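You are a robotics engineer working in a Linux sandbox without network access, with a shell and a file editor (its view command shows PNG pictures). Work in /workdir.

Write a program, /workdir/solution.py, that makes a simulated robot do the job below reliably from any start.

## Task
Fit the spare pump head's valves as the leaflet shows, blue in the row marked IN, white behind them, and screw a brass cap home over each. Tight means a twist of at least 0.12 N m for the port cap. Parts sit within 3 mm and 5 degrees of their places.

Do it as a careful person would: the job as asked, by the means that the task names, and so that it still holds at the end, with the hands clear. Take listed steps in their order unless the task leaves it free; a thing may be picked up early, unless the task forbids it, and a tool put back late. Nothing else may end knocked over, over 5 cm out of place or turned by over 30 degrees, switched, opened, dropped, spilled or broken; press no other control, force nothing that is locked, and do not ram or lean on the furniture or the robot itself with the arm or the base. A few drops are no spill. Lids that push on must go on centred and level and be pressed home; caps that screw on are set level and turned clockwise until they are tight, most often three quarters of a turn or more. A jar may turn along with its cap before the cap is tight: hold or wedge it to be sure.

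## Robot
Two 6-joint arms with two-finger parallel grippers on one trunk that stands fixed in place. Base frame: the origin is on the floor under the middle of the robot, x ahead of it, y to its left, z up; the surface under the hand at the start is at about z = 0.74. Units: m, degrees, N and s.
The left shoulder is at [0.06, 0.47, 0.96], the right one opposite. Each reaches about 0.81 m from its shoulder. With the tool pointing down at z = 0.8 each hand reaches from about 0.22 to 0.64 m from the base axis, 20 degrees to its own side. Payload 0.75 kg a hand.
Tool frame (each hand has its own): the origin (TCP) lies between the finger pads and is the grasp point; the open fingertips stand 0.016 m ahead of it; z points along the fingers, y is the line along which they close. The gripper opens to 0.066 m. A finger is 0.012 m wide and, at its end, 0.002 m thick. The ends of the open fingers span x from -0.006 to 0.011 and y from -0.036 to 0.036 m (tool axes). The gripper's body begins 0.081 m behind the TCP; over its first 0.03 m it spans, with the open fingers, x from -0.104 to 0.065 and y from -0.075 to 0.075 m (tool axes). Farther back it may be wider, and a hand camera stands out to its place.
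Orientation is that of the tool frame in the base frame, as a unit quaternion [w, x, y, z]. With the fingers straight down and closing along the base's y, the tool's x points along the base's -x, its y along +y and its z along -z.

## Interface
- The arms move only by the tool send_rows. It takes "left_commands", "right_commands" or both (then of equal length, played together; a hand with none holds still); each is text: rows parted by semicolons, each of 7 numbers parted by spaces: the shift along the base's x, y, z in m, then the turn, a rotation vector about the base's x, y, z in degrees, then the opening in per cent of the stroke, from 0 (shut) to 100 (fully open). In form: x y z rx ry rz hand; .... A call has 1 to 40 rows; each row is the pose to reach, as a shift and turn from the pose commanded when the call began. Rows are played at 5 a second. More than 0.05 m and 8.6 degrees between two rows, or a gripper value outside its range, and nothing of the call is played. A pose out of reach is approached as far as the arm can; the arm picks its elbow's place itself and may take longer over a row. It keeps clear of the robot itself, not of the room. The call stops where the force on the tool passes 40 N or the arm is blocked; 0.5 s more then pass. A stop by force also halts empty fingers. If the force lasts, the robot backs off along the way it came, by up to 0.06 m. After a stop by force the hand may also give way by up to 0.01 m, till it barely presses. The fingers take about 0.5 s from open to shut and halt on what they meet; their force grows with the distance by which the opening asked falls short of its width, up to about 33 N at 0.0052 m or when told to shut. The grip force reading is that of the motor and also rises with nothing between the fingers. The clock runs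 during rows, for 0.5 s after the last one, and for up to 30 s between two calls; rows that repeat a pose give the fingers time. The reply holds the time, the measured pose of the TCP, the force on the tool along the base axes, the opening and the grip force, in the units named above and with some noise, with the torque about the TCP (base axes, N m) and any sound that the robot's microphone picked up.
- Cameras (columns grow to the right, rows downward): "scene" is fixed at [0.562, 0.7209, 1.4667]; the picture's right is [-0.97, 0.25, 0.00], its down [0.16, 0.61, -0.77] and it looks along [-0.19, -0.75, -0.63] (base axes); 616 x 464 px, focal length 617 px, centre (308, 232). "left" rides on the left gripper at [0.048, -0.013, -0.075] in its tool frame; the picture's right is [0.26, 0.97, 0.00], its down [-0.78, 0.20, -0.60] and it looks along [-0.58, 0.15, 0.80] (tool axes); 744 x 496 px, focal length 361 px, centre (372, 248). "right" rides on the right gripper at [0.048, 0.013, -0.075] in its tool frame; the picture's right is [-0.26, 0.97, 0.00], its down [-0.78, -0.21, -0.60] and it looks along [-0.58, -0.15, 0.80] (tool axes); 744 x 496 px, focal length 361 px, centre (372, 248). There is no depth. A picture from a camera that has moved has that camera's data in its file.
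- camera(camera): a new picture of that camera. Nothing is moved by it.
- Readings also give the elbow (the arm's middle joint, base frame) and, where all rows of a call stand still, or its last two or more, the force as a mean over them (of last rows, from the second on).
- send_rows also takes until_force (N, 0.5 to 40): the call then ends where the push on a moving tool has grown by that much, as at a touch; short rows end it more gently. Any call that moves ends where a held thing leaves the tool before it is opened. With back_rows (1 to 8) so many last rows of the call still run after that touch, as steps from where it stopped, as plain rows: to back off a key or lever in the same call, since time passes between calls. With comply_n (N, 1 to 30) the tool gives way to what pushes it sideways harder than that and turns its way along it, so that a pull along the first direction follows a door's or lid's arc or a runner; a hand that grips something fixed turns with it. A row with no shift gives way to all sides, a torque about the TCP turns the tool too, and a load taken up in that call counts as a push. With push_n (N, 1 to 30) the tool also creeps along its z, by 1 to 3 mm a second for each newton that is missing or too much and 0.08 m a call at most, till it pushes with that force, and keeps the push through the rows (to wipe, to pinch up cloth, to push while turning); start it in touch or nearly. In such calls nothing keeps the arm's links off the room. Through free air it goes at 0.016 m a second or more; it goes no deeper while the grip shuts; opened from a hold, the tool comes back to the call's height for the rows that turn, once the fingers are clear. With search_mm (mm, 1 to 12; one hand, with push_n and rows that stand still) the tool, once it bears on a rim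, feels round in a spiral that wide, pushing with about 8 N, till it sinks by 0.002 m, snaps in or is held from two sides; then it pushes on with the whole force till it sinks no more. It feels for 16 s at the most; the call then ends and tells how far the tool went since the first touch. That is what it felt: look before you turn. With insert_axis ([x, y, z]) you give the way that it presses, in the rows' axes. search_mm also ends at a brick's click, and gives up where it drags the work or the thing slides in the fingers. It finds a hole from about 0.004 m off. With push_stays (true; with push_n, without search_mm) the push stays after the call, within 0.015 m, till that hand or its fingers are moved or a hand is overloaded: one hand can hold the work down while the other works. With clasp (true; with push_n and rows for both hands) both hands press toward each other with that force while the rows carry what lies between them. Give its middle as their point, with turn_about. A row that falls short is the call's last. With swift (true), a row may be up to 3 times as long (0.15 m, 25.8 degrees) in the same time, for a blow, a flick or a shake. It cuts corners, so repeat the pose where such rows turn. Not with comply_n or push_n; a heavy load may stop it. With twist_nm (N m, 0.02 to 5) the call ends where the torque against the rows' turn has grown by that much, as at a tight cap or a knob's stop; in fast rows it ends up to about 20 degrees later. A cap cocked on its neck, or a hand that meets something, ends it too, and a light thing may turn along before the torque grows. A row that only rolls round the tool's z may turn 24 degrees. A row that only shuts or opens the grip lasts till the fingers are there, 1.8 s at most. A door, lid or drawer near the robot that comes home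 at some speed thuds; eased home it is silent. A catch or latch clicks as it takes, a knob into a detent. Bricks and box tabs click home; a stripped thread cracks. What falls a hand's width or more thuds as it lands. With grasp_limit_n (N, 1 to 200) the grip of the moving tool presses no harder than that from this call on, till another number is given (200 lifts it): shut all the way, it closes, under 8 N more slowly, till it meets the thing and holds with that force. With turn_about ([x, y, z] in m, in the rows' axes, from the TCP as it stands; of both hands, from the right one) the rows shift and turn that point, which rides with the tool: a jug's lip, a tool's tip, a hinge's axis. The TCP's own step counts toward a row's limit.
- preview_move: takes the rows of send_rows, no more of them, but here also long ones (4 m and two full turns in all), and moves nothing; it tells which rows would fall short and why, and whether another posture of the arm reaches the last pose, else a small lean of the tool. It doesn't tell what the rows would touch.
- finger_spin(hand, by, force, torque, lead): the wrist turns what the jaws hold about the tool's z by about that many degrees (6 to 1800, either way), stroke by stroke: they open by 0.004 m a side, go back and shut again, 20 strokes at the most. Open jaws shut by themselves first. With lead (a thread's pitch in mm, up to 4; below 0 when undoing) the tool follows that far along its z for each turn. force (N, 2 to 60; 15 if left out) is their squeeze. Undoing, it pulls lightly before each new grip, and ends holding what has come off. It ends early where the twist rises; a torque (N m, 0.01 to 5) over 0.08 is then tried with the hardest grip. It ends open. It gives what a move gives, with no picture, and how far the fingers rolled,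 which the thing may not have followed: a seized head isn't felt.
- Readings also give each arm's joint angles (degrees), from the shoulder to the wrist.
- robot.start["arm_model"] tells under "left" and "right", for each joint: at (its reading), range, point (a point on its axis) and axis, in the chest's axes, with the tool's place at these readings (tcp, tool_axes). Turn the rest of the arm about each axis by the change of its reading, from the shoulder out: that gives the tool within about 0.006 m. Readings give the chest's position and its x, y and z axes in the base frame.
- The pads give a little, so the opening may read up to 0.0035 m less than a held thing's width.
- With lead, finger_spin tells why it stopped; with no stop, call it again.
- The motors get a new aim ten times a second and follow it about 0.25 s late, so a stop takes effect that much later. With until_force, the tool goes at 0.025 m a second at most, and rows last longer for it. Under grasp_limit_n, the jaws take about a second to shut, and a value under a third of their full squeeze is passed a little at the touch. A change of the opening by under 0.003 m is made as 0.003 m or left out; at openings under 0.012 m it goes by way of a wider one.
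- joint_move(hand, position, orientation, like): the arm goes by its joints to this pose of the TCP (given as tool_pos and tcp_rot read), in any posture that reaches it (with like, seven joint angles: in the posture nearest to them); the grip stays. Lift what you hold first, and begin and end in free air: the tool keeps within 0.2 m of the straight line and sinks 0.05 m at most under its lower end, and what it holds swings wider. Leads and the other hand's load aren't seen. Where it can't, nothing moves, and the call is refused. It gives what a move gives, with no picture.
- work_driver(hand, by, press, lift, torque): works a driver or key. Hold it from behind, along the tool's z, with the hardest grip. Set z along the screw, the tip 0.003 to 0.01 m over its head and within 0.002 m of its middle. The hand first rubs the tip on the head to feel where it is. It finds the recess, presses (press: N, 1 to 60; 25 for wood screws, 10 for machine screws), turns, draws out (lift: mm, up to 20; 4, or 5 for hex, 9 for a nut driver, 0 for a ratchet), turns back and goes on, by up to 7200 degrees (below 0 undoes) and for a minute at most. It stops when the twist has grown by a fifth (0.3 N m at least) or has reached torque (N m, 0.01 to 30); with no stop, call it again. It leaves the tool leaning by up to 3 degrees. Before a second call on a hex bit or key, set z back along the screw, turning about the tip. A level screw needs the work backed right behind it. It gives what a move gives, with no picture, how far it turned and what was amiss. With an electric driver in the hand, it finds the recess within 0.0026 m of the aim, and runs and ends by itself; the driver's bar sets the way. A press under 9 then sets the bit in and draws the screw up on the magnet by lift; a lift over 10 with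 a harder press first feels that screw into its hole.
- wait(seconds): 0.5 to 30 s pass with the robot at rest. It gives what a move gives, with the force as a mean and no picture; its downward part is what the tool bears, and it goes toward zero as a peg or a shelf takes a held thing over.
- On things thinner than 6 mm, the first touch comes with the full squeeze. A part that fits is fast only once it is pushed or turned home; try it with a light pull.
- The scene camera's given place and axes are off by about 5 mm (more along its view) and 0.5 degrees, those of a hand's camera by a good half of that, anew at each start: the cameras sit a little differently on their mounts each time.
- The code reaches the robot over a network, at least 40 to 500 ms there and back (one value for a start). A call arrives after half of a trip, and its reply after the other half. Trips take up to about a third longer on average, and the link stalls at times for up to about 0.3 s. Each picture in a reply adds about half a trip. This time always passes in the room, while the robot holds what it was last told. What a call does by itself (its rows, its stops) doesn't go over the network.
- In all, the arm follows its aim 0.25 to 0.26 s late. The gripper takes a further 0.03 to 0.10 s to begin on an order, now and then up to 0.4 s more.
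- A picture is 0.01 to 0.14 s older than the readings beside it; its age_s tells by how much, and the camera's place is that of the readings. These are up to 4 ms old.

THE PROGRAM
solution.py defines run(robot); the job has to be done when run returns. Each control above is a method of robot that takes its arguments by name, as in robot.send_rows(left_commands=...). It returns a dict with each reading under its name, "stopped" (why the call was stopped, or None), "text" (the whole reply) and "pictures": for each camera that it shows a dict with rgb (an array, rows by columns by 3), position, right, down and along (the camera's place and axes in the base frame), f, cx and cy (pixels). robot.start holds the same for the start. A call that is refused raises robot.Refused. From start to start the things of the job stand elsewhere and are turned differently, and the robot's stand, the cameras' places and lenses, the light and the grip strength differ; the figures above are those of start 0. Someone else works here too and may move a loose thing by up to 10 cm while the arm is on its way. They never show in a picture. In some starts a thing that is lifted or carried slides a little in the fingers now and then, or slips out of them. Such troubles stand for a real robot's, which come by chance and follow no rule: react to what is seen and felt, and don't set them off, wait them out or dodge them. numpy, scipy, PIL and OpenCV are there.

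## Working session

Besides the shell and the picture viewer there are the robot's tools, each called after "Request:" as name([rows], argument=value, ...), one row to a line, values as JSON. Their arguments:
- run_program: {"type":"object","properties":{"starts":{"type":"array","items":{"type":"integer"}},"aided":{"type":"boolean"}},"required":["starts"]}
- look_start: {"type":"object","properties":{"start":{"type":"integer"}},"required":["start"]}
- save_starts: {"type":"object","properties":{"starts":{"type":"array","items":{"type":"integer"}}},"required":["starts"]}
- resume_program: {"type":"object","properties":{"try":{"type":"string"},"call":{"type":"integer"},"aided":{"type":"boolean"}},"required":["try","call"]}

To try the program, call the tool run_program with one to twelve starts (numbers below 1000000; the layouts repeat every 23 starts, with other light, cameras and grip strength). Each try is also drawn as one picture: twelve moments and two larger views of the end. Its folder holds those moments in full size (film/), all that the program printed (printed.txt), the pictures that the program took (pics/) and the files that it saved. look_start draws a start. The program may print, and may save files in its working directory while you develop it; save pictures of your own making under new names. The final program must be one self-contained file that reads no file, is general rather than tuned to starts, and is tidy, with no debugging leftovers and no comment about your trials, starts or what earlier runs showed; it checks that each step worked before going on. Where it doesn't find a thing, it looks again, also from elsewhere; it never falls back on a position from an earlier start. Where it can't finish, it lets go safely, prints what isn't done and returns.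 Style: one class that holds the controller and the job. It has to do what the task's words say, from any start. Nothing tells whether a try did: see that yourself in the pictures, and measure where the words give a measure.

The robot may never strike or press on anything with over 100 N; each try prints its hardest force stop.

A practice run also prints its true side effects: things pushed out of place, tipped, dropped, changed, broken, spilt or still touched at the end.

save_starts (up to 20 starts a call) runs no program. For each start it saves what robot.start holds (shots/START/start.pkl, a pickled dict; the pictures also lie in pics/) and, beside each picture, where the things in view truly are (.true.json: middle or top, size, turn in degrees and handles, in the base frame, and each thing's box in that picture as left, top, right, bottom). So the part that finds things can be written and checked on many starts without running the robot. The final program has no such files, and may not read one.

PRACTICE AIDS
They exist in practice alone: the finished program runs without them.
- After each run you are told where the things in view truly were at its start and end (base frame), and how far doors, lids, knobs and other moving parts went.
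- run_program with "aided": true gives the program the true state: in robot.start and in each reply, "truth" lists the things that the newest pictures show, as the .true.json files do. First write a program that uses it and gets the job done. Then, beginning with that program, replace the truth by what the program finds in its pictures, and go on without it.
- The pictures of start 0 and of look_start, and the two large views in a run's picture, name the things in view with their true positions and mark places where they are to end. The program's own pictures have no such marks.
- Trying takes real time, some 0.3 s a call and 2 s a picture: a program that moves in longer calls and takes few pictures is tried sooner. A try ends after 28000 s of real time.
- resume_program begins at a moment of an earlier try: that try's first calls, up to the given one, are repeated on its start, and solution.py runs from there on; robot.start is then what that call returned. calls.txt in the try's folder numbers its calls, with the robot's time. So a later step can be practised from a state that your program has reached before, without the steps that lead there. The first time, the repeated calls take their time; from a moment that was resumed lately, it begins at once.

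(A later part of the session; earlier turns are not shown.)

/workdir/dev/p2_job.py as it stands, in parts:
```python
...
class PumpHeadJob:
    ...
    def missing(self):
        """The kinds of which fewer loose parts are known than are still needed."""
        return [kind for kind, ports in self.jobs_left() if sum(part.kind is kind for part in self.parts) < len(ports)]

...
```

Request:
run_program(starts=[104,105,106,107,108,109,110,111,112,113,114,115])

```text
start 104: the program ran to its end; ended at 997 s after 507 calls; force stops 0; side effects: none; picture: runs/034_start104/film.png
truly, at the start (base frame, m): inlet valve middle [0.589, 0.222, 0.753], turned -130.0 degrees; inlet valve middle [0.633, 0.194, 0.753], turned -110.0 degrees; inlet valve middle [0.682, 0.169, 0.753], turned -107.0 degrees; outlet valve middle [0.371, 0.013, 0.753], turned 53.0 degrees; outlet valve middle [0.381, -0.037, 0.753], turned -100.0 degrees; outlet valve middle [0.471, -0.058, 0.753], turned -120.0 degrees; port cap middle [0.528, 0.291, 0.751], turned -166.0 degrees; port cap middle [0.464, 0.265, 0.751], turned -110.0 degrees; port cap middle [0.444, 0.19, 0.751], turned 155.0 degrees; port cap middle [0.391, 0.222, 0.751], turned -119.0 degrees; port cap middle [0.355, 0.139, 0.751], turned -141.0 degrees; port cap middle [0.298, 0.19, 0.751], turned -126.0 degrees; nozzle kit box middle [0.612, 0.301, 0.75], turned -42.0 degrees; brown mailer right inner wall middle [0.63, 0.411, 0.741], turned to -0.0 degrees (shut 90.0, open 0.0); brown mailer right wall top middle [0.654, 0.435, 0.741], turned to -0.0 degrees (shut 90.0, open 0.0); brown mailer right front ear middle [0.63, 0.526, 0.741], turned to -0.0 degrees (shut 90.0, open 0.0)
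truly, at the end (base frame, m): port cap middle [0.521, 0.076, 0.784], turned -111.0 degrees; port cap middle [0.487, 0.042, 0.784], turned -111.0 degrees; port cap middle [0.52, 0.145, 0.784], turned 166.0 degrees; port cap middle [0.452, 0.077, 0.784], turned -98.0 degrees; port cap middle [0.486, 0.111, 0.784], turned -44.0 degrees; port cap middle [0.555, 0.11, 0.784], turned -16.0 degrees; tap lever middle [0.465, -0.418, 1.02], turned to -0.0 degrees (shut 0.0, open 90.0); nozzle kit box middle [0.612, 0.301, 0.75], turned -42.0 degrees
truly, parts that move: brown mailer right inner wall turns from 90 (shut) to 0 (open) degrees: -0 at the start, -0 to -0 on the way, -0 at the end; brown mailer right wall top turns from 90 (shut) to 0 (open) degrees: -0 at the start, -0 to -0 on the way, -0 at the end; brown mailer right front ear turns from 90 (shut) to 0 (open) degrees: -0 at the start, -0 to -0 on the way, -0 at the end; tap lever turns from 0 (shut) to 90 (open) degrees: -0 at the start, -0 to -0 on the way, -0 at the end; brown mailer right lid wing turns from 90 (shut) to 0 (open) degrees: 0 at the start, 0 to 0 on the way, 0 at the end; brown mailer right back ear turns from 90 (shut) to 0 (open) degrees: 0 at the start, 0 to 0 on the way, 0 at the end; brown mailer tuck flap turns from 90 (shut) to 0 (open) degrees: -0 at the start, -0 to -0 on the way, -0 at the end; brown mailer lid turns from 90 (shut) to 0 (open) degrees: -0 at the start, -0 to -0 on the way, -0 at the end
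All six valves are fitted and all six caps are tight.

start 105: the program ran to its end; ended at 1100 s after 515 calls; force stops 0; side effects: none; picture: runs/034_start105/film.png
truly, at the start (base frame, m): inlet valve middle [0.576, 0.158, 0.753], turned -130.0 degrees; inlet valve middle [0.653, 0.128, 0.753], turned -120.0 degrees; inlet valve middle [0.661, 0.078, 0.753], turned -82.0 degrees; outlet valve middle [0.358, -0.048, 0.753], turned -51.0 degrees; outlet valve middle [0.398, -0.084, 0.753], turned -110.0 degrees; outlet valve middle [0.457, -0.136, 0.753], turned -70.0 degrees; port cap middle [0.474, 0.253, 0.751], turned -104.0 degrees; port cap middle [0.436, 0.195, 0.751], turned -115.0 degrees; port cap middle [0.47, 0.154, 0.751], turned -144.0 degrees; port cap middle [0.386, 0.101, 0.751], turned -109.0 degrees; port cap middle [0.358, 0.04, 0.751], turned 85.0 degrees; port cap middle [0.316, 0.002, 0.751], turned 143.0 degrees; nozzle kit box middle [0.612, 0.23, 0.75], turned -42.0 degrees; leaflet middle [0.708, -0.124, 0.873], turned -131.0 degrees; brown mailer right inner wall middle [0.63, 0.34, 0.741], turned to -0.0 degrees (shut 90.0, open 0.0); brown mailer right wall top middle [0.654, 0.364, 0.741], turned to -0.0 degrees (shut 90.0, open 0.0)
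truly, at the end (base frame, m): port cap middle [0.486, 0.04, 0.784], turned -145.0 degrees; port cap middle [0.452, 0.006, 0.784], turned -146.0 degrees; port cap middle [0.52, 0.074, 0.784], turned -137.0 degrees; port cap middle [0.487, -0.029, 0.784], turned -84.0 degrees; port cap middle [0.555, 0.039, 0.784], turned 170.0 degrees; port cap middle [0.521, 0.005, 0.784], turned -125.0 degrees; tap lever middle [0.465, -0.489, 1.02], turned to -0.0 degrees (shut 0.0, open 90.0)
truly, parts that move: brown mailer right inner wall turns from 90 (shut) to 0 (open) degrees: -0 at the start, -0 to -0 on the way, -0 at the end; brown mailer right wall top turns from 90 (shut) to 0 (open) degrees: -0 at the start, -0 to -0 on the way, -0 at the end; tap lever turns from 0 (shut) to 90 (open) degrees: -0 at the start, -0 to -0 on the way, -0 at the end; brown mailer right lid wing turns from 90 (shut) to 0 (open) degrees: 0 at the start, 0 to 0 on the way, 0 at the end; brown mailer right back ear turns from 90 (shut) to 0 (open) degrees: 0 at the start, 0 to 0 on the way, 0 at the end; brown mailer right outer wall turns from 90 (shut) to 0 (open) degrees: -0 at the start, -0 to -0 on the way, -0 at the end
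All six valves are fitted and all six caps are tight.

start 106: the program ran to its end; ended at 1400 s after 623 calls; force stops 0; side effects: none; picture: runs/034_start106/film.png
truly, at the start (base frame, m): inlet valve middle [0.568, 0.151, 0.753], turned 55.0 degrees; inlet valve middle [0.609, 0.107, 0.753], turned -116.0 degrees; inlet valve middle [0.661, 0.079, 0.753], turned -90.0 degrees; outlet valve middle [0.318, -0.028, 0.753], turned 52.0 degrees; outlet valve middle [0.409, -0.123, 0.753], turned -111.0 degrees; outlet valve middle [0.464, -0.155, 0.753], turned -56.0 degrees; port cap middle [0.548, 0.21, 0.751], turned -125.0 degrees; port cap middle [0.407, 0.177, 0.751], turned -146.0 degrees; port cap middle [0.5, 0.159, 0.751], turned -146.0 degrees; port cap middle [0.375, 0.118, 0.751], turned -156.0 degrees; port cap middle [0.357, 0.024, 0.751], turned -130.0 degrees; port cap middle [0.292, 0.045, 0.751], turned -125.0 degrees; leaflet middle [0.717, -0.096, 0.873], turned -135.0 degrees; nozzle kit box middle [0.612, 0.23, 0.75], turned -42.0 degrees
truly, at the end (base frame, m): port cap middle [0.52, 0.074, 0.784], turned -138.0 degrees; port cap middle [0.521, 0.005, 0.784], turned -66.0 degrees; port cap middle [0.555, 0.039, 0.784], turned -72.0 degrees; port cap middle [0.452, 0.007, 0.784], turned 95.0 degrees; port cap middle [0.486, 0.04, 0.784], turned -51.0 degrees; port cap middle [0.487, -0.029, 0.784], turned -103.0 degrees; tap lever middle [0.465, -0.489, 1.02], turned to -0.0 degrees (shut 0.0, open 90.0)
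truly, parts that move: brown mailer right inner wall turns from 90 (shut) to 0 (open) degrees: -0 at the start, -0 to -0 on the way, -0 at the end; brown mailer right wall top turns from 90 (shut) to 0 (open) degrees: -0 at the start, -0 to -0 on the way, -0 at the end; tap lever turns from 0 (shut) to 90 (open) degrees: -0 at the start, -0 to -0 on the way, -0 at the end; brown mailer right outer wall turns from 90 (shut) to 0 (open) degrees: -0 at the start, -0 to -0 on the way, -0 at the end; brown mailer right lid wing turns from 90 (shut) to 0 (open) degrees: 0 at the start, 0 to 0 on the way, 0 at the end; brown mailer right back ear turns from 90 (shut) to 0 (open) degrees: 0 at the start, 0 to 0 on the way, 0 at the end
Setback: the left arm was stopped: stopped in row 5 (left hand): the held thing left the tool; the commanded pose is now the measured one.
Setback: a cap does not stand where it did.
Setback: the left arm was stopped: stopped in row 5 (left hand): the held thing left the tool; the commanded pose is now the measured one.
All six valves are fitted and all six caps are tight.

start 107: the program ran to its end; ended at 1371 s after 604 calls; force stops 0; side effects: none; picture: runs/034_start107/film.png
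truly, at the start (base frame, m): inlet valve middle [0.57, 0.168, 0.753], turned 115.0 degrees; inlet valve middle [0.671, 0.135, 0.753], turned -125.0 degrees; inlet valve middle [0.616, 0.094, 0.753], turned -88.0 degrees; outlet valve middle [0.363, -0.028, 0.753], turned -167.0 degrees; outlet valve middle [0.391, -0.067, 0.753], turned -124.0 degrees; outlet valve middle [0.416, -0.133, 0.753], turned 111.0 degrees; port cap middle [0.401, 0.204, 0.751], turned -175.0 degrees; port cap middle [0.53, 0.219, 0.751], turned -129.0 degrees; port cap middle [0.481, 0.181, 0.751], turned -132.0 degrees; port cap middle [0.436, 0.133, 0.751], turned -112.0 degrees; port cap middle [0.354, 0.065, 0.751], turned -148.0 degrees; port cap middle [0.309, 0.106, 0.751], turned -167.0 degrees; nozzle kit box middle [0.612, 0.23, 0.75], turned -42.0 degrees; brown mailer right inner wall middle [0.63, 0.34, 0.741], turned to -0.0 degrees (shut 90.0, open 0.0); leaflet middle [0.682, -0.107, 0.873], turned -131.0 degrees; brown mailer right wall top middle [0.654, 0.364, 0.741], turned to -0.0 degrees (shut 90.0, open 0.0)
truly, at the end (base frame, m): port cap middle [0.52, 0.074, 0.784], turned 162.0 degrees; port cap middle [0.521, 0.005, 0.784], turned -61.0 degrees; port cap middle [0.486, 0.04, 0.784], turned -113.0 degrees; port cap middle [0.487, -0.029, 0.784], turned -149.0 degrees; port cap middle [0.452, 0.006, 0.789], turned -145.0 degrees; port cap middle [0.555, 0.039, 0.784], turned -72.0 degrees; tap lever middle [0.465, -0.489, 1.02], turned to -0.0 degrees (shut 0.0, open 90.0)
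truly, parts that move: brown mailer right inner wall turns from 90 (shut) to 0 (open) degrees: -0 at the start, -0 to -0 on the way, -0 at the end; brown mailer right wall top turns from 90 (shut) to 0 (open) degrees: -0 at the start, -0 to -0 on the way, -0 at the end; tap lever turns from 0 (shut) to 90 (open) degrees: -0 at the start, -0 to -0 on the way, -0 at the end; brown mailer right lid wing turns from 90 (shut) to 0 (open) degrees: 0 at the start, 0 to 0 on the way, 0 at the end; brown mailer right back ear turns from 90 (shut) to 0 (open) degrees: 0 at the start, 0 to 0 on the way, 0 at the end; brown mailer right outer wall turns from 90 (shut) to 0 (open) degrees: -0 at the start, -0 to -0 on the way, -0 at the end; brown mailer right front ear turns from 90 (shut) to 0 (open) degrees: -0 at the start, -0 to -0 on the way, -0 at the end; brown mailer back wall turns from 90 (shut) to 0 (open) degrees: -0 at the start, -0 to -0 on the way, -0 at the end
Setback: the left arm was stopped: stopped in row 2 (left hand): the held thing left the tool; the commanded pose is now the measured one.
Setback: a cap is missing.
Setback: a cap is missing.
Setback: a cap is missing.
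Not done: 1 x cap to fit, 1 x cap to tighten.

start 108: the program ran to its end; ended at 1422 s after 590 calls; force stops 1, the hardest at 40 N; side effects: none; picture: runs/034_start108/film.png
truly, at the start (base frame, m): inlet valve middle [0.576, 0.236, 0.753], turned -119.0 degrees; inlet valve middle [0.609, 0.168, 0.753], turned -108.0 degrees; inlet valve middle [0.671, 0.247, 0.753], turned 31.0 degrees; outlet valve middle [0.352, 0.003, 0.753], turned -151.0 degrees; outlet valve middle [0.408, -0.031, 0.753], turned -128.0 degrees; outlet valve middle [0.462, -0.078, 0.753], turned -96.0 degrees; port cap middle [0.446, 0.272, 0.751], turned -120.0 degrees; port cap middle [0.525, 0.259, 0.751], turned -136.0 degrees; port cap middle [0.363, 0.185, 0.751], turned -162.0 degrees; port cap middle [0.413, 0.225, 0.751], turned 51.0 degrees; port cap middle [0.34, 0.117, 0.751], turned 150.0 degrees; port cap middle [0.312, 0.051, 0.751], turned -32.0 degrees; nozzle kit box middle [0.612, 0.301, 0.75], turned -42.0 degrees; brown mailer right inner wall middle [0.63, 0.411, 0.741], turned to -0.0 degrees (shut 90.0, open 0.0); brown mailer right wall top middle [0.654, 0.435, 0.741], turned to -0.0 degrees (shut 90.0, open 0.0); leaflet middle [0.717, -0.054, 0.873], turned -125.0 degrees
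truly, at the end (base frame, m): port cap middle [0.452, 0.077, 0.784], turned -150.0 degrees; port cap middle [0.487, 0.042, 0.784], turned -146.0 degrees; port cap middle [0.52, 0.145, 0.784], turned 160.0 degrees; port cap middle [0.486, 0.111, 0.784], turned 135.0 degrees; port cap middle [0.555, 0.11, 0.784], turned -135.0 degrees; port cap middle [0.521, 0.076, 0.784], turned 11.0 degrees; tap lever middle [0.465, -0.418, 1.02], turned to -0.0 degrees (shut 0.0, open 90.0)
truly, parts that move: brown mailer right inner wall turns from 90 (shut) to 0 (open) degrees: -0 at the start, -0 to -0 on the way, -0 at the end; brown mailer right wall top turns from 90 (shut) to 0 (open) degrees: -0 at the start, -0 to -0 on the way, -0 at the end; brown mailer right back ear turns from 90 (shut) to 0 (open) degrees: 0 at the start, 0 to 0 on the way, 0 at the end; brown mailer right lid wing turns from 90 (shut) to 0 (open) degrees: 0 at the start, 0 to 0 on the way, 0 at the end; brown mailer right outer wall turns from 90 (shut) to 0 (open) degrees: -0 at the start, -0 to -0 on the way, -0 at the end; tap lever turns from 0 (shut) to 90 (open) degrees: -0 at the start, -0 to -0 on the way, -0 at the end
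Setback: a white valve has moved.
Setback: the left arm was stopped: stopped in row 6 (left hand): the held thing left the tool; the commanded pose is now the measured one.
All six valves are fitted and all six caps are tight.

start 109: the program ran to its end; ended at 1201 s after 588 calls; force stops 0; side effects: none; picture: runs/034_start109/film.png
truly, at the start (base frame, m): inlet valve middle [0.594, 0.168, 0.753], turned -129.0 degrees; inlet valve middle [0.622, 0.136, 0.753], turned -108.0 degrees; inlet valve middle [0.69, 0.115, 0.753], turned -84.0 degrees; outlet valve middle [0.316, -0.034, 0.753], turned -102.0 degrees; outlet valve middle [0.388, -0.059, 0.753], turned -106.0 degrees; outlet valve middle [0.474, -0.145, 0.753], turned -76.0 degrees; port cap middle [0.54, 0.199, 0.751], turned -99.0 degrees; port cap middle [0.374, 0.154, 0.751], turned -148.0 degrees; port cap middle [0.436, 0.125, 0.751], turned -128.0 degrees; port cap middle [0.396, 0.084, 0.751], turned -129.0 degrees; port cap middle [0.342, 0.053, 0.751], turned -110.0 degrees; port cap middle [0.247, 0.084, 0.751], turned 101.0 degrees; nozzle kit box middle [0.612, 0.23, 0.75], turned -42.0 degrees
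truly, at the end (base frame, m): port cap middle [0.521, 0.005, 0.784], turned -125.0 degrees; port cap middle [0.52, 0.074, 0.784], turned -74.0 degrees; port cap middle [0.486, 0.04, 0.784], turned -85.0 degrees; port cap middle [0.555, 0.039, 0.784], turned -131.0 degrees; port cap middle [0.487, -0.029, 0.784], turned -105.0 degrees; port cap middle [0.452, 0.007, 0.784], turned -145.0 degrees; tap lever middle [0.465, -0.489, 1.02], turned to -0.0 degrees (shut 0.0, open 90.0)
truly, parts that move: brown mailer right inner wall turns from 90 (shut) to 0 (open) degrees: -0 at the start, -0 to -0 on the way, -0 at the end; brown mailer right wall top turns from 90 (shut) to 0 (open) degrees: -0 at the start, -0 to -0 on the way, -0 at the end; brown mailer right lid wing turns from 90 (shut) to 0 (open) degrees: 0 at the start, 0 to 0 on the way, 0 at the end; brown mailer right outer wall turns from 90 (shut) to 0 (open) degrees: -0 at the start, -0 to -0 on the way, -0 at the end; brown mailer back wall turns from 90 (shut) to 0 (open) degrees: -0 at the start, -0 to -0 on the way, -0 at the end; brown mailer right back ear turns from 90 (shut) to 0 (open) degrees: 0 at the start, 0 to 0 on the way, 0 at the end; brown mailer lid turns from 90 (shut) to 0 (open) degrees: -0 at the start, -0 to -0 on the way, -0 at the end; brown mailer right front ear turns from 90 (shut) to 0 (open) degrees: -0 at the start, -0 to -0 on the way, -0 at the end
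Setback: a white valve has moved.
Setback: the left arm was stopped: stopped in row 4 (left hand): the held thing left the tool; the commanded pose is now the measured one.
All six valves are fitted and all six caps are tight.

start 110: the program ran to its end; ended at 1105 s after 538 calls; force stops 0; side effects: none; picture: runs/034_start110/film.png
truly, at the start (base frame, m): inlet valve middle [0.512, -0.115, 0.753], turned -177.0 degrees; inlet valve middle [0.623, -0.206, 0.753], turned -176.0 degrees; inlet valve middle [0.647, -0.25, 0.753], turned 45.0 degrees; outlet valve middle [0.349, -0.132, 0.753], turned 143.0 degrees; outlet valve middle [0.37, -0.341, 0.753], turned 166.0 degrees; outlet valve middle [0.303, -0.301, 0.753], turned -94.0 degrees; port cap middle [0.532, -0.037, 0.751], turned 175.0 degrees; port cap middle [0.636, -0.11, 0.751], turned -24.0 degrees; port cap middle [0.466, -0.07, 0.751], turned 170.0 degrees; port cap middle [0.462, -0.127, 0.751], turned 173.0 degrees; port cap middle [0.401, -0.071, 0.751], turned -164.0 degrees; port cap middle [0.304, -0.101, 0.751], turned -89.0 degrees; leaflet middle [0.491, -0.476, 0.873], turned -178.0 degrees; tap lever middle [0.083, -0.574, 1.02], turned to -0.0 degrees (shut 0.0, open 90.0)
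truly, at the end (base frame, m): inlet valve middle [0.424, -0.215, 0.773], turned 146.0 degrees; outlet valve middle [0.472, -0.265, 0.773], turned 112.0 degrees; port cap middle [0.52, -0.215, 0.784], turned 162.0 degrees; port cap middle [0.424, -0.215, 0.784], turned -67.0 degrees; port cap middle [0.424, -0.265, 0.784], turned 176.0 degrees; port cap middle [0.472, -0.215, 0.784], turned 159.0 degrees; port cap middle [0.52, -0.265, 0.784], turned 176.0 degrees; port cap middle [0.472, -0.265, 0.784], turned -124.0 degrees; tap lever middle [0.083, -0.574, 1.02], turned to -0.0 degrees (shut 0.0, open 90.0); leaflet middle [0.491, -0.476, 0.873], turned -178.0 degrees
truly, parts that move: tap lever turns from 0 (shut) to 90 (open) degrees: -0 at the start, -0 to -0 on the way, -0 at the end; brown mailer right inner wall turns from 90 (shut) to 0 (open) degrees: -0 at the start, -0 to -0 on the way, -0 at the end; brown mailer right wall top turns from 90 (shut) to 0 (open) degrees: -0 at the start, -0 to -0 on the way, -0 at the end; brown mailer right outer wall turns from 90 (shut) to 0 (open) degrees: -0 at the start, -0 to -0 on the way, -0 at the end; brown mailer right back ear turns from 90 (shut) to 0 (open) degrees: 0 at the start, 0 to 0 on the way, 0 at the end; brown mailer right lid wing turns from 90 (shut) to 0 (open) degrees: 0 at the start, 0 to 0 on the way, 0 at the end
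Setback: a white valve does not stand where it did.
All six valves are fitted and all six caps are tight.

start 111: the program ran to its end; ended at 1287 s after 548 calls; force stops 2, the hardest at 40 N; side effects: none; picture: runs/034_start111/film.png
truly, at the start (base frame, m): inlet valve middle [0.531, 0.206, 0.753], turned -109.0 degrees; inlet valve middle [0.6, 0.24, 0.753], turned -130.0 degrees; inlet valve middle [0.625, -0.004, 0.753], turned -79.0 degrees; outlet valve middle [0.401, 0.007, 0.753], turned -149.0 degrees; outlet valve middle [0.437, -0.051, 0.753], turned -144.0 degrees; outlet valve middle [0.591, -0.049, 0.753], turned -87.0 degrees; port cap middle [0.514, 0.278, 0.751], turned -134.0 degrees; port cap middle [0.461, 0.213, 0.751], turned -128.0 degrees; port cap middle [0.485, 0.15, 0.751], turned -137.0 degrees; port cap middle [0.412, 0.129, 0.751], turned -139.0 degrees; port cap middle [0.37, 0.088, 0.751], turned -129.0 degrees; port cap middle [0.335, 0.158, 0.751], turned -157.0 degrees; nozzle kit box middle [0.647, 0.265, 0.75], turned -42.0 degrees; brown mailer right inner wall middle [0.666, 0.376, 0.741], turned to -0.0 degrees (shut 90.0, open 0.0); brown mailer right wall top middle [0.69, 0.4, 0.741], turned to -0.0 degrees (shut 90.0, open 0.0); brown mailer right front ear middle [0.665, 0.491, 0.741], turned to -0.0 degrees (shut 90.0, open 0.0)
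truly, at the end (base frame, m): port cap middle [0.59, 0.074, 0.784], turned -66.0 degrees; port cap middle [0.555, 0.11, 0.784], turned -76.0 degrees; port cap middle [0.521, 0.076, 0.784], turned -111.0 degrees; port cap middle [0.487, 0.042, 0.784], turned -51.0 degrees; port cap middle [0.556, 0.04, 0.784], turned -119.0 degrees; port cap middle [0.523, 0.006, 0.784], turned -64.0 degrees
truly, parts that move: brown mailer right inner wall turns from 90 (shut) to 0 (open) degrees: -0 at the start, -0 to -0 on the way, -0 at the end; brown mailer right wall top turns from 90 (shut) to 0 (open) degrees: -0 at the start, -0 to -0 on the way, -0 at the end; brown mailer right front ear turns from 90 (shut) to 0 (open) degrees: -0 at the start, -0 to -0 on the way, -0 at the end; brown mailer right lid wing turns from 90 (shut) to 0 (open) degrees: 0 at the start, 0 to 0 on the way, 0 at the end; brown mailer right outer wall turns from 90 (shut) to 0 (open) degrees: -0 at the start, -0 to -0 on the way, -0 at the end
Setback: a blue valve has moved.
All six valves are fitted and all six caps are tight.

start 112: the program ran to its end; ended at 1227 s after 640 calls; force stops 0; side effects: none; picture: runs/034_start112/film.png
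truly, at the start (base frame, m): inlet valve middle [0.603, 0.217, 0.753], turned -100.0 degrees; inlet valve middle [0.652, 0.173, 0.753], turned -92.0 degrees; inlet valve middle [0.664, 0.12, 0.753], turned -83.0 degrees; outlet valve middle [0.406, -0.01, 0.753], turned -78.0 degrees; outlet valve middle [0.442, -0.053, 0.753], turned -107.0 degrees; outlet valve middle [0.481, -0.1, 0.753], turned -103.0 degrees; port cap middle [0.438, 0.27, 0.751], turned -174.0 degrees; port cap middle [0.54, 0.236, 0.751], turned -173.0 degrees; port cap middle [0.513, 0.185, 0.751], turned 125.0 degrees; port cap middle [0.429, 0.133, 0.751], turned -35.0 degrees; port cap middle [0.377, 0.105, 0.751], turned 123.0 degrees; port cap middle [0.354, 0.019, 0.751], turned -174.0 degrees; leaflet middle [0.7, -0.076, 0.873], turned -132.0 degrees; tap lever middle [0.5, -0.454, 1.02], turned to -0.0 degrees (shut 0.0, open 90.0); nozzle kit box middle [0.647, 0.265, 0.75], turned -42.0 degrees
truly, at the end (base frame, m): port cap middle [0.487, 0.042, 0.784], turned 8.0 degrees; port cap middle [0.555, 0.11, 0.784], turned -138.0 degrees; port cap middle [0.59, 0.074, 0.784], turned 111.0 degrees; port cap middle [0.556, 0.04, 0.784], turned -59.0 degrees; port cap middle [0.521, 0.076, 0.784], turned -46.0 degrees; port cap middle [0.523, 0.006, 0.784], turned -66.0 degrees; tap lever middle [0.5, -0.454, 1.02], turned to -0.0 degrees (shut 0.0, open 90.0)
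truly, parts that move: tap lever turns from 0 (shut) to 90 (open) degrees: -0 at the start, -0 to -0 on the way, -0 at the end; brown mailer right inner wall turns from 90 (shut) to 0 (open) degrees: -0 at the start, -0 to -0 on the way, -0 at the end; brown mailer right wall top turns from 90 (shut) to 0 (open) degrees: -0 at the start, -0 to -0 on the way, -0 at the end; brown mailer right back ear turns from 90 (shut) to 0 (open) degrees: 0 at the start, 0 to 0 on the way, 0 at the end; brown mailer right outer wall turns from 90 (shut) to 0 (open) degrees: -0 at the start, -0 to -0 on the way, -0 at the end
Setback: the left arm was stopped: stopped in row 5 (left hand): the held thing left the tool; the commanded pose is now the measured one.
Setback: the left arm was stopped: stopped in row 6 (left hand): the held thing left the tool; the commanded pose is now the measured one.
Setback: the left arm was stopped: stopped in row 6 (left hand): the held thing left the tool; the commanded pose is now the measured one.
Setback: a cap does not stand where it did.
All six valves are fitted and all six caps are tight.

start 113: the program ran to its end; ended at 1065 s after 558 calls; force stops 0; side effects: none; picture: runs/034_start113/film.png
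truly, at the start (base frame, m): inlet valve middle [0.626, 0.214, 0.753], turned -129.0 degrees; inlet valve middle [0.668, 0.128, 0.753], turned -34.0 degrees; inlet valve middle [0.704, 0.15, 0.753], turned -125.0 degrees; outlet valve middle [0.382, -0.011, 0.753], turned -146.0 degrees; outlet valve middle [0.435, -0.055, 0.753], turned -91.0 degrees; outlet valve middle [0.485, -0.079, 0.753], turned -67.0 degrees; port cap middle [0.453, 0.282, 0.751], turned 74.0 degrees; port cap middle [0.582, 0.236, 0.751], turned -137.0 degrees; port cap middle [0.47, 0.201, 0.751], turned -106.0 degrees; port cap middle [0.408, 0.153, 0.751], turned -50.0 degrees; port cap middle [0.438, 0.108, 0.751], turned -46.0 degrees; port cap middle [0.325, 0.173, 0.751], turned -145.0 degrees; leaflet middle [0.741, -0.074, 0.873], turned -131.0 degrees; nozzle kit box middle [0.647, 0.265, 0.75], turned -42.0 degrees
truly, at the end (base frame, m): port cap middle [0.521, 0.076, 0.784], turned 70.0 degrees; port cap middle [0.523, 0.006, 0.784], turned -88.0 degrees; port cap middle [0.556, 0.04, 0.784], turned -119.0 degrees; port cap middle [0.59, 0.074, 0.784], turned -66.0 degrees; port cap middle [0.555, 0.11, 0.784], turned -15.0 degrees; port cap middle [0.487, 0.042, 0.784], turned 155.0 degrees; tap lever middle [0.5, -0.454, 1.02], turned to -0.0 degrees (shut 0.0, open 90.0)
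truly, parts that move: brown mailer right inner wall turns from 90 (shut) to 0 (open) degrees: -0 at the start, -0 to -0 on the way, -0 at the end; brown mailer right wall top turns from 90 (shut) to 0 (open) degrees: -0 at the start, -0 to -0 on the way, -0 at the end; brown mailer right back ear turns from 90 (shut) to 0 (open) degrees: 0 at the start, 0 to 0 on the way, 0 at the end; brown mailer right lid wing turns from 90 (shut) to 0 (open) degrees: 0 at the start, 0 to 0 on the way, 0 at the end; brown mailer right outer wall turns from 90 (shut) to 0 (open) degrees: -0 at the start, -0 to -0 on the way, -0 at the end; brown mailer right front ear turns from 90 (shut) to 0 (open) degrees: -0 at the start, -0 to -0 on the way, -0 at the end; tap lever turns from 0 (shut) to 90 (open) degrees: -0 at the start, -0 to -0 on the way, -0 at the end
All six valves are fitted and all six caps are tight.

start 114: the program ran to its end; ended at 1458 s after 645 calls; force stops 0; side effects: ph cap5 is still touched; picture: runs/034_start114/film.png
truly, at the start (base frame, m): inlet valve middle [0.56, 0.219, 0.753], turned -81.0 degrees; inlet valve middle [0.618, 0.19, 0.753], turned -112.0 degrees; inlet valve middle [0.682, 0.182, 0.753], turned -116.0 degrees; outlet valve middle [0.356, 0.036, 0.753], turned -125.0 degrees; outlet valve middle [0.512, -0.042, 0.753], turned -130.0 degrees; outlet valve middle [0.388, -0.02, 0.753], turned -98.0 degrees; port cap middle [0.45, 0.291, 0.751], turned -164.0 degrees; port cap middle [0.484, 0.225, 0.751], turned -126.0 degrees; port cap middle [0.353, 0.175, 0.751], turned -114.0 degrees; port cap middle [0.432, 0.171, 0.751], turned 40.0 degrees; port cap middle [0.371, 0.113, 0.751], turned 165.0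 degrees; port cap middle [0.315, 0.08, 0.751], turned -156.0 degrees; nozzle kit box middle [0.612, 0.301, 0.75], turned -42.0 degrees; brown mailer right inner wall middle [0.63, 0.411, 0.741], turned to -0.0 degrees (shut 90.0, open 0.0); brown mailer right wall top middle [0.654, 0.435, 0.741], turned to -0.0 degrees (shut 90.0, open 0.0); brown mailer right front ear middle [0.63, 0.526, 0.741], turned to -0.0 degrees (shut 90.0, open 0.0)
truly, at the end (base frame, m): outlet valve middle [0.487, 0.042, 0.773], turned -154.0 degrees; port cap middle [0.486, 0.111, 0.784], turned -164.0 degrees; port cap middle [0.521, 0.076, 0.784], turned -110.0 degrees; port cap middle [0.452, 0.077, 0.784], turned -100.0 degrees; port cap middle [0.555, 0.11, 0.784], turned 103.0 degrees; port cap middle [0.52, 0.145, 0.784], turned -136.0 degrees; tap lever middle [0.465, -0.418, 1.02], turned to -0.0 degrees (shut 0.0, open 90.0)
truly, parts that move: brown mailer right inner wall turns from 90 (shut) to 0 (open) degrees: -0 at the start, -0 to -0 on the way, -0 at the end; brown mailer right wall top turns from 90 (shut) to 0 (open) degrees: -0 at the start, -0 to -0 on the way, -0 at the end; brown mailer right front ear turns from 90 (shut) to 0 (open) degrees: -0 at the start, -0 to -0 on the way, -0 at the end; brown mailer right lid wing turns from 90 (shut) to 0 (open) degrees: 0 at the start, 0 to 0 on the way, 0 at the end; brown mailer right back ear turns from 90 (shut) to 0 (open) degrees: 0 at the start, 0 to 0 on the way, 0 at the end; brown mailer right outer wall turns from 90 (shut) to 0 (open) degrees: -0 at the start, -0 to -0 on the way, -0 at the end; brown mailer lid turns from 90 (shut) to 0 (open) degrees: -0 at the start, -0 to -0 on the way, -0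 at the end; brown mailer back wall turns from 90 (shut) to 0 (open) degrees: -0 at the start, -0 to -0 on the way, -0 at the end
Setback: a white valve does not go into its pocket.
Setback: the left arm was stopped: stopped in row 6 (left hand): the held thing left the tool; the commanded pose is now the measured one.
Setback: a cap is missing.
Setback: a cap is missing.
Setback: a cap is missing.
Not done: 1 x cap to fit, 1 x cap to tighten.

start 115: the program ran to its end; ended at 1267 s after 567 calls; force stops 0; side effects: none; picture: runs/034_start115/film.png
truly, at the start (base frame, m): inlet valve middle [0.575, 0.165, 0.753], turned -171.0 degrees; inlet valve middle [0.614, 0.112, 0.753], turned -98.0 degrees; inlet valve middle [0.661, 0.085, 0.753], turned 91.0 degrees; outlet valve middle [0.428, -0.146, 0.753], turned -130.0 degrees; outlet valve middle [0.375, -0.048, 0.753], turned -83.0 degrees; outlet valve middle [0.413, -0.076, 0.753], turned -173.0 degrees; port cap middle [0.391, 0.196, 0.751], turned -135.0 degrees; port cap middle [0.478, 0.17, 0.751], turned 39.0 degrees; port cap middle [0.375, 0.127, 0.751], turned -136.0 degrees; port cap middle [0.436, 0.114, 0.751], turned 21.0 degrees; port cap middle [0.376, 0.028, 0.751], turned -169.0 degrees; port cap middle [0.306, 0.043, 0.751], turned -155.0 degrees; nozzle kit box middle [0.612, 0.23, 0.75], turned -42.0 degrees; brown mailer right inner wall middle [0.63, 0.341, 0.741], turned to -0.0 degrees (shut 90.0, open 0.0); brown mailer right wall top middle [0.654, 0.365, 0.741], turned to -0.0 degrees (shut 90.0, open 0.0); brown mailer right front ear middle [0.63, 0.456, 0.741], turned to -0.0 degrees (shut 90.0, open 0.0)
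truly, at the end (base frame, m): port cap middle [0.452, 0.007, 0.784], turned -85.0 degrees; port cap middle [0.555, 0.039, 0.784], turned 107.0 degrees; port cap middle [0.52, 0.074, 0.784], turned -74.0 degrees; port cap middle [0.521, 0.005, 0.784], turned 115.0 degrees; port cap middle [0.486, 0.04, 0.784], turned -110.0 degrees; port cap middle [0.487, -0.029, 0.784], turned -164.0 degrees; tap lever middle [0.465, -0.489, 1.02], turned to -0.0 degrees (shut 0.0, open 90.0)
truly, parts that move: brown mailer right inner wall turns from 90 (shut) to 0 (open) degrees: -0 at the start, -0 to -0 on the way, -0 at the end; brown mailer right wall top turns from 90 (shut) to 0 (open) degrees: -0 at the start, -0 to -0 on the way, -0 at the end; brown mailer right front ear turns from 90 (shut) to 0 (open) degrees: -0 at the start, -0 to -0 on the way, -0 at the end; brown mailer right lid wing turns from 90 (shut) to 0 (open) degrees: 0 at the start, 0 to 0 on the way, 0 at the end; brown mailer right outer wall turns from 90 (shut) to 0 (open) degrees: -0 at the start, -0 to -0 on the way, -0 at the end; brown mailer right back ear turns from 90 (shut) to 0 (open) degrees: 0 at the start, 0 to 0 on the way, 0 at the end; tap lever turns from 0 (shut) to 90 (open) degrees: -0 at the start, -0 to -0 on the way, -0 at the end
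All six valves are fitted and all six caps are tight.
```

```bash
cd /workdir
for s in 107 114; do ls runs/034_start$s/film | tr '\n' ' '; echo; ls runs/034_start$s/pics/*.png | tail -45 | xargs -n1 basename | tr '\n' ' '; echo; done
```

```text
00_0s.png 01_50s.png 02_88s.png 03_141s.png 04_221s.png 05_313s.png 06_489s.png 07_644s.png 08_798s.png 09_983s.png 10_1150s.png 11_1371s.png 
568_left.png 570_left.png 572_left.png 574_left.png 576_left.png 580_left.png 582_left.png 584_left.png 586_left.png 588_left.png 590_left.png 592_left.png 594_left.png 597_left.png 599_left.png 601_left.png 603_left.png 605_left.png 607_left.png 609_left.png 611_left.png 613_left.png 615_left.png 617_left.png 619_left.png 621_left.png 626_left.png 628_left.png 630_left.png 632_left.png 634_left.png 636_left.png 638_left.png 640_left.png 642_left.png 644_left.png 646_left.png 648_left.png 650_left.png 653_left.png 655_left.png 657_left.png 659_left.png 661_left.png 663_left.png 
00_0s.png 01_43s.png 02_91s.png 03_130s.png 04_209s.png 05_327s.png 06_509s.png 07_671s.png 08_833s.png 09_974s.png 10_1199s.png 11_1458s.png 
610_left.png 613_left.png 617_left.png 619_left.png 621_left.png 623_left.png 625_left.png 627_left.png 630_left.png 632_left.png 634_left.png 636_left.png 638_left.png 640_left.png 642_left.png 644_left.png 646_left.png 648_left.png 650_left.png 652_left.png 654_left.png 656_left.png 659_left.png 663_left.png 665_left.png 667_left.png 669_left.png 671_left.png 673_left.png 675_left.png 677_left.png 679_left.png 681_left.png 683_left.png 685_left.png 688_left.png 690_left.png 692_left.png 694_left.png 696_left.png 698_left.png 700_left.png 702_left.png 704_left.png 706_left.png 
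```

View /workdir/runs/034_start114/film.png

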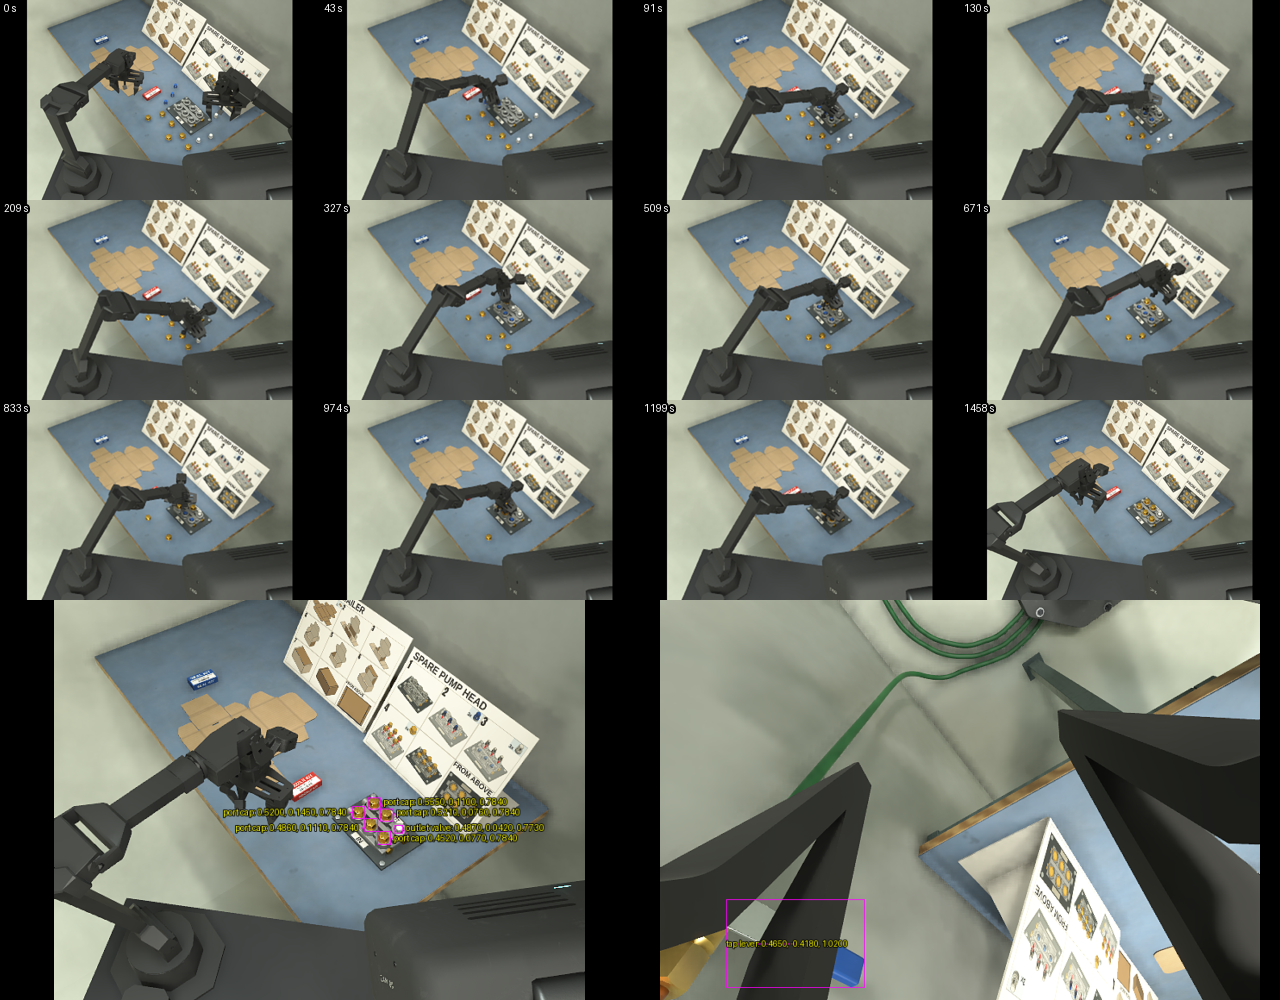

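```bash
cd /workdir; python3 - <<'E'
import glob,json,re
for s in (107,114):
    L=[l.split() for l in open(f'runs/034_start{s}/calls.txt')]
    print(s,' '.join('%s:%s%s'%(l[0],l[1][:-2],l[3][0]) for l in L[-150:-70]))
E
sed -n 700,836p dev/p2_job.py
```

```text
107 455:1049c 456:1052s 457:1054s 458:1054c 459:1056s 460:1057s 461:1058s 462:1058c 463:1061s 464:1062c 465:1063s 466:1065s 467:1066s 468:1067c 469:1069s 470:1070s 471:1070c 472:1072s 473:1073s 474:1075s 475:1077s 476:1078s 477:1079s 478:1082s 479:1082c 480:1084s 481:1085c 482:1088s 483:1088c 484:1092s 485:1092c 486:1098s 487:1098c 488:1102s 489:1103c 490:1108s 491:1108c 492:1113s 493:1113c 494:1121s 495:1121c 496:1124s 497:1125c 498:1130s 499:1130c 500:1135s 501:1136c 502:1138s 503:1139c 504:1141s 505:1141c 506:1145s 507:1145c 508:1149s 509:1149c 510:1153s 511:1154c 512:1156s 513:1157c 514:1161s 515:1161c 516:1164s 517:1165c 518:1168s 519:1169s 520:1172s 521:1172c 522:1175s 523:1175c 524:1178s 525:1178c 526:1182s 527:1182c 528:1188s 529:1188c 530:1193s 531:1193c 532:1198s 533:1199c 534:1207s
114 496:1082s 497:1083s 498:1084s 499:1086s 500:1088s 501:1091s 502:1091c 503:1096s 504:1100s 505:1103s 506:1106s 507:1110s 508:1113s 509:1116s 510:1120s 511:1120c 512:1124s 513:1128s 514:1132s 515:1135s 516:1138s 517:1142s 518:1146s 519:1149s 520:1149c 521:1153s 522:1156s 523:1160s 524:1165s 525:1168s 526:1171s 527:1175s 528:1178s 529:1179c 530:1183s 531:1186s 532:1190s 533:1193s 534:1196s 535:1197s 536:1199s 537:1202s 538:1204s 539:1206s 540:1208s 541:1210s 542:1211c 543:1214s 544:1216s 545:1217s 546:1221s 547:1223s 548:1225s 549:1225c 550:1228s 551:1231s 552:1231c 553:1233s 554:1235s 555:1238s 556:1239c 557:1242s 558:1243c 559:1246s 560:1247c 561:1251s 562:1251c 563:1257s 564:1258c 565:1261s 566:1262c 567:1265s 568:1265c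 569:1271s 570:1271c 571:1278s 572:1278c 573:1287s 574:1288c 575:1291s
    def locate_head(self):
        """Find the head roughly with the scene camera, or else with a hand's camera."""
        for arm in [None] + self.arms:
            view = make_view(self.robot.camera(camera="scene")["pictures"]["scene"]) if arm is None else self.look(arm)
            camera = view.pose if arm is None else self.head @ view.pose
            fit = find_head(view, camera, BENCH_HEIGHT)
            if fit.share > 0.45 and fit.count > 200:
                pose = camera @ fit.pose
                self.head = standing([*pose[:2, 3], BENCH_HEIGHT], yaw_of(pose) + 180 * (pose[:2, 1] @ pose[:2, 3] < 0))
                return
        raise Setback("the pump head is not to be seen")

    def before_leaflet(self, points):
        _, normal, distance = self.leaflet
        return normal is None or points @ normal < distance + 3 * MM

    def chart(self, view, bench):
        """Note where the bench is bare, where it is ground that parts may lie on, and how far any clutter is."""
        masks, shown = colour_masks(view, MAP, bench)
        shown &= ~behind_head(MAP, view.pose[:3, 3])
        self.seen = self.seen | shown
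        self.bare = self.bare | morph(morph(masks[None] & shown, cv2.MORPH_CLOSE, CELL), cv2.MORPH_OPEN, 2 * CELL)
        self.ground = morph(self.bare | on_plate(MAP), cv2.MORPH_CLOSE, 20 * MM)
        self.ground &= self.before_leaflet(MAP)
        clutter = morph(self.seen & ~self.ground & self.before_leaflet(MAP), cv2.MORPH_OPEN, 9 * MM)
        self.clearance = ndimage.distance_transform_edt(~clutter) * CELL

    def scan(self, view, bench):
        """Add the upright parts that a view shows to those known. Returns the patches that remain unexplained."""
        unexplained = []
        for score, kind, point in blobs(view, bench):
            known = [middle_of(part) for part in self.parts if part.kind is kind or not part.ready]
            if near(point, known, 14 * MM) or on_plate(point) or not self.before_leaflet(point):
                continue
            fit = self.measure(view, kind.outline, standing(point * [1, 1, 0]), [0.5, 0.5, 10, 6, 6, 1.5], 8,
                               (0, 20, 40) if kind is CAP else (0,))
            place = fit.pose[:3, 3]
            unsure = behind_head(point[None], view.pose[:3, 3])[0] and self.filled or near(place, self.doubted, 12 * MM)
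            if fit.share > 0.5 and not unsure and looks_like(view, bench, kind, place):
                self.parts = [part for part in self.parts if not near(place, [middle_of(part)], 18 * MM)]
                self.parts.append(SimpleNamespace(kind=kind, pose=standing(place, yaw_of(fit.pose)), ready=True))
            else:
                unexplained.append((score, kind, point))
        return unexplained

    def gaze(self, arm, along, across):
        """Look from well above at a spot that lies so far beyond and beside the head, as seen from the shoulder."""
        spot = apply(standing(0 * UP, self.bearing(arm, 0 * UP)), [along, across, 0])
        heading = self.bearing(arm, spot)
        points = spot - (GAZE - TIP) @ tool_axes(heading, TILTS[:, 0])
        k = (self.strain(arm, points, heading, TILTS[:, 0]) + 0.2 * (TILTS[:, 0] / 20) ** 2).argmin()
        self.travel(arm, points[k], heading, TILTS[k, 0], WIDE)
        view = self.observe(arm)
        if (bench := bench_colour(view)) is not None:
            arm.bench = bench
        return view

    def hover(self, point):
        """Bring a hand's camera close above a point. Returns the arm, or None where neither gets there."""
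        stances = []
        for arm in self.arms:
            cost, headings = self.easiest(arm, point, lambda turns: self.strain(
                arm, backed_off(point, turns, TILTS), turns, TILTS) + 0.2 * (TILTS / 20) ** 2)
            k = cost.argmin()
            stances.append((cost[k] + (arm is not self.busy), arm, headings[k], TILTS[k, 0]))
        cost, arm, heading, tilt = min(stances, key=lambda stance: stance[0])
        if cost > 4:
            return None
        self.use(arm)
        self.travel(arm, backed_off(point, heading, tilt), heading, tilt, WIDE)
        return arm

    def examine(self, arm, view, part):
        """Find out from a close view how a part lies. Forgets the part where it is not there."""
        kind, eye = part.kind, view.pose[:3, 3]
        hide_fitted(view, kind, [port for port, fitted in self.filled.items() if fitted is kind])
        fit = size_up(view, arm.bench, kind, middle_of(part))
        self.parts = [other for other in self.parts if other is not part]
        foot_up = kind is not CAP and lean_of(fit.pose) > 150 and fit.share > 0.58
        if fit.share < (0.48 if on_plate(fit.pose[:3, 3]) else 0.43) or fit.cover < 0.15 and not foot_up:
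            self.doubted.append(middle_of(part))
            return False
        part.pose, low = fit.pose, surface(kind.body, fit.pose)[..., 2].min()
        if low < (4 * MM if on_plate(middle_of(part)) else 9 * MM):
            sight = middle_of(part) - eye
            part.pose, low = frame(shift=-sight * low / sight[2]) @ part.pose, 0
        part.ready = low == 0 and lean_of(part.pose) < 20
        if part.ready:
            part.pose = standing(middle_of(part) * [1, 1, 0], yaw_of(part.pose))
        self.parts = [other for other in self.parts if not near(middle_of(part), [middle_of(other)], 12 * MM)] + [part]
        return True

    def follow_up(self, patches, visited):
        """Look closely at unexplained patches for as long as parts of their colour are missing."""
        for _, kind, point in sorted(patches, key=lambda patch: -patch[0]):
            taken = visited + [middle_of(part) for part in self.parts]
            if kind in self.missing() and self.ground[cell_of(point)] and not near(point, taken, 16 * MM):
                visited.append(point)
                if arm := self.hover(point):
                    part = SimpleNamespace(kind=kind, pose=standing(point - kind.height / 2 * UP), ready=False)
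                    self.examine(arm, self.observe(arm), part)

    def missing(self):
        """The kinds of which fewer loose parts are known than are still needed."""
        return [kind for kind, ports in self.jobs_left() if sum(part.kind is kind for part in self.parts) < len(ports)]

    def row(self, kind):
        """The ports for a kind of part, in the order of work."""
        if kind is CAP:
            return [3, 4, 5, 0, 1, 2]
        return [0, 1, 2] if (kind is BLUE) == (self.vote > 0) else [3, 4, 5]

    def survey(self):
        """Look the bench over, from one place after another, for the labels, the leaflet and the loose parts."""
        arm, patches, again = self.arms[0], [], len(self.first_views) == 3
        visited = list(self.doubted) if self.patience > PATIENCE - 4 else []
        self.parts = [part for part in self.parts if not part.ready]
        self.seen, self.bare = np.zeros((2, *MAP.shape[:2]), bool)
        for count, spot in enumerate(SURVEY):
            self.use(arm)
            view = self.gaze(arm, *np.add(spot, (count > 2) * 0.03 * self.variation()))
            if not self.filled:
                self.vote += label_vote(view)
            if count == len(self.first_views) < 3:
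                self.first_views.append(view)
                self.leaflet = max(self.leaflet, leaflet_foot(view), key=lambda foot: foot[0])
            elif count < len(self.first_views):
                patches += blobs_on_head(view, self.first_views[count], arm.bench, self.filled)
            self.chart(view, arm.bench)
            patches += self.scan(view, arm.bench)
            if count >= 3 and again:
                self.follow_up(patches, visited)
            if count >= 2 and abs(self.vote) > 0.5 and not self.missing():
                return
        if abs(self.vote) < 0.2:
            raise Setback("the labels IN and OUT cannot be read")
```

```bash
cd /workdir; python3 - <<'E'
import glob,json,re,cv2,numpy as np
for s in (107,114):
    L=[l.split() for l in open(f'runs/034_start{s}/calls.txt')]
    cams=[l for l in L if l[3]=='camera']; P=sorted(p for p in glob.glob(f'runs/034_start{s}/pics/*.png') if '/000_' not in p)
    print(s,len(cams),len(P))
    if s==114:
        print(' '.join('%s:%s:%s'%(c[0],c[1][:-2],p[-12:-9]) for c,p in zip(cams,P) if 300<float(c[1])<720))
    else:
        print(' '.join('%s:%s:%s'%(c[0],c[1][:-2],p[-12:-9]) for c,p in zip(cams,P) if 1030<float(c[1])<1170))
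E
```

```text
107 157 157
450:1038:507 453:1044:510 455:1049:512 458:1054:515 462:1058:519 464:1062:521 468:1067:525 471:1070:528 479:1082:536 481:1085:538 483:1088:540 485:1092:543 487:1098:545 489:1103:547 491:1108:549 493:1113:551 495:1121:553 497:1125:555 499:1130:557 501:1136:559 503:1139:561 505:1141:563 507:1145:565 509:1149:568 511:1154:570 513:1157:572 515:1161:574 517:1165:576
114 174 174
182:309:218 191:338:228 200:367:239 217:403:257 224:417:265 227:422:268 229:426:270 231:430:273 234:433:276 236:437:278 245:451:287 254:482:298 263:513:308 272:542:318 283:574:330 290:589:337 293:595:340 295:601:343 297:605:345 300:608:348 305:617:353 307:621:355 309:626:357 311:630:359 313:636:362 315:639:364 317:642:366 319:646:368 321:649:370 323:652:372 325:655:374 327:660:376 329:665:378 331:669:380 333:671:383 335:676:385 337:680:387 339:684:389 341:690:391 343:694:393 345:701:395 347:708:398 349:716:400
```

```bash
cd /workdir; python3 - <<'E'
import cv2,numpy as np
def m(s,ns,out,sc=0.62):
    ims=[cv2.resize(cv2.imread(f'runs/034_start{s}/pics/{n}_left.png'),None,fx=sc,fy=sc,interpolation=cv2.INTER_AREA) for n in ns]
    for i,n in zip(ims,ns): cv2.putText(i,str(n),(5,20),0,.6,(0,255,255),2)
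    cv2.imwrite(out,np.vstack([np.hstack(ims[:3]),np.hstack(ims[3:])]))
m(107,(525,528,536,538,561,563),'view/a.png'); m(114,(340,348,353,355,362,380),'view/b.png')
E
```

```text
(no output)
```

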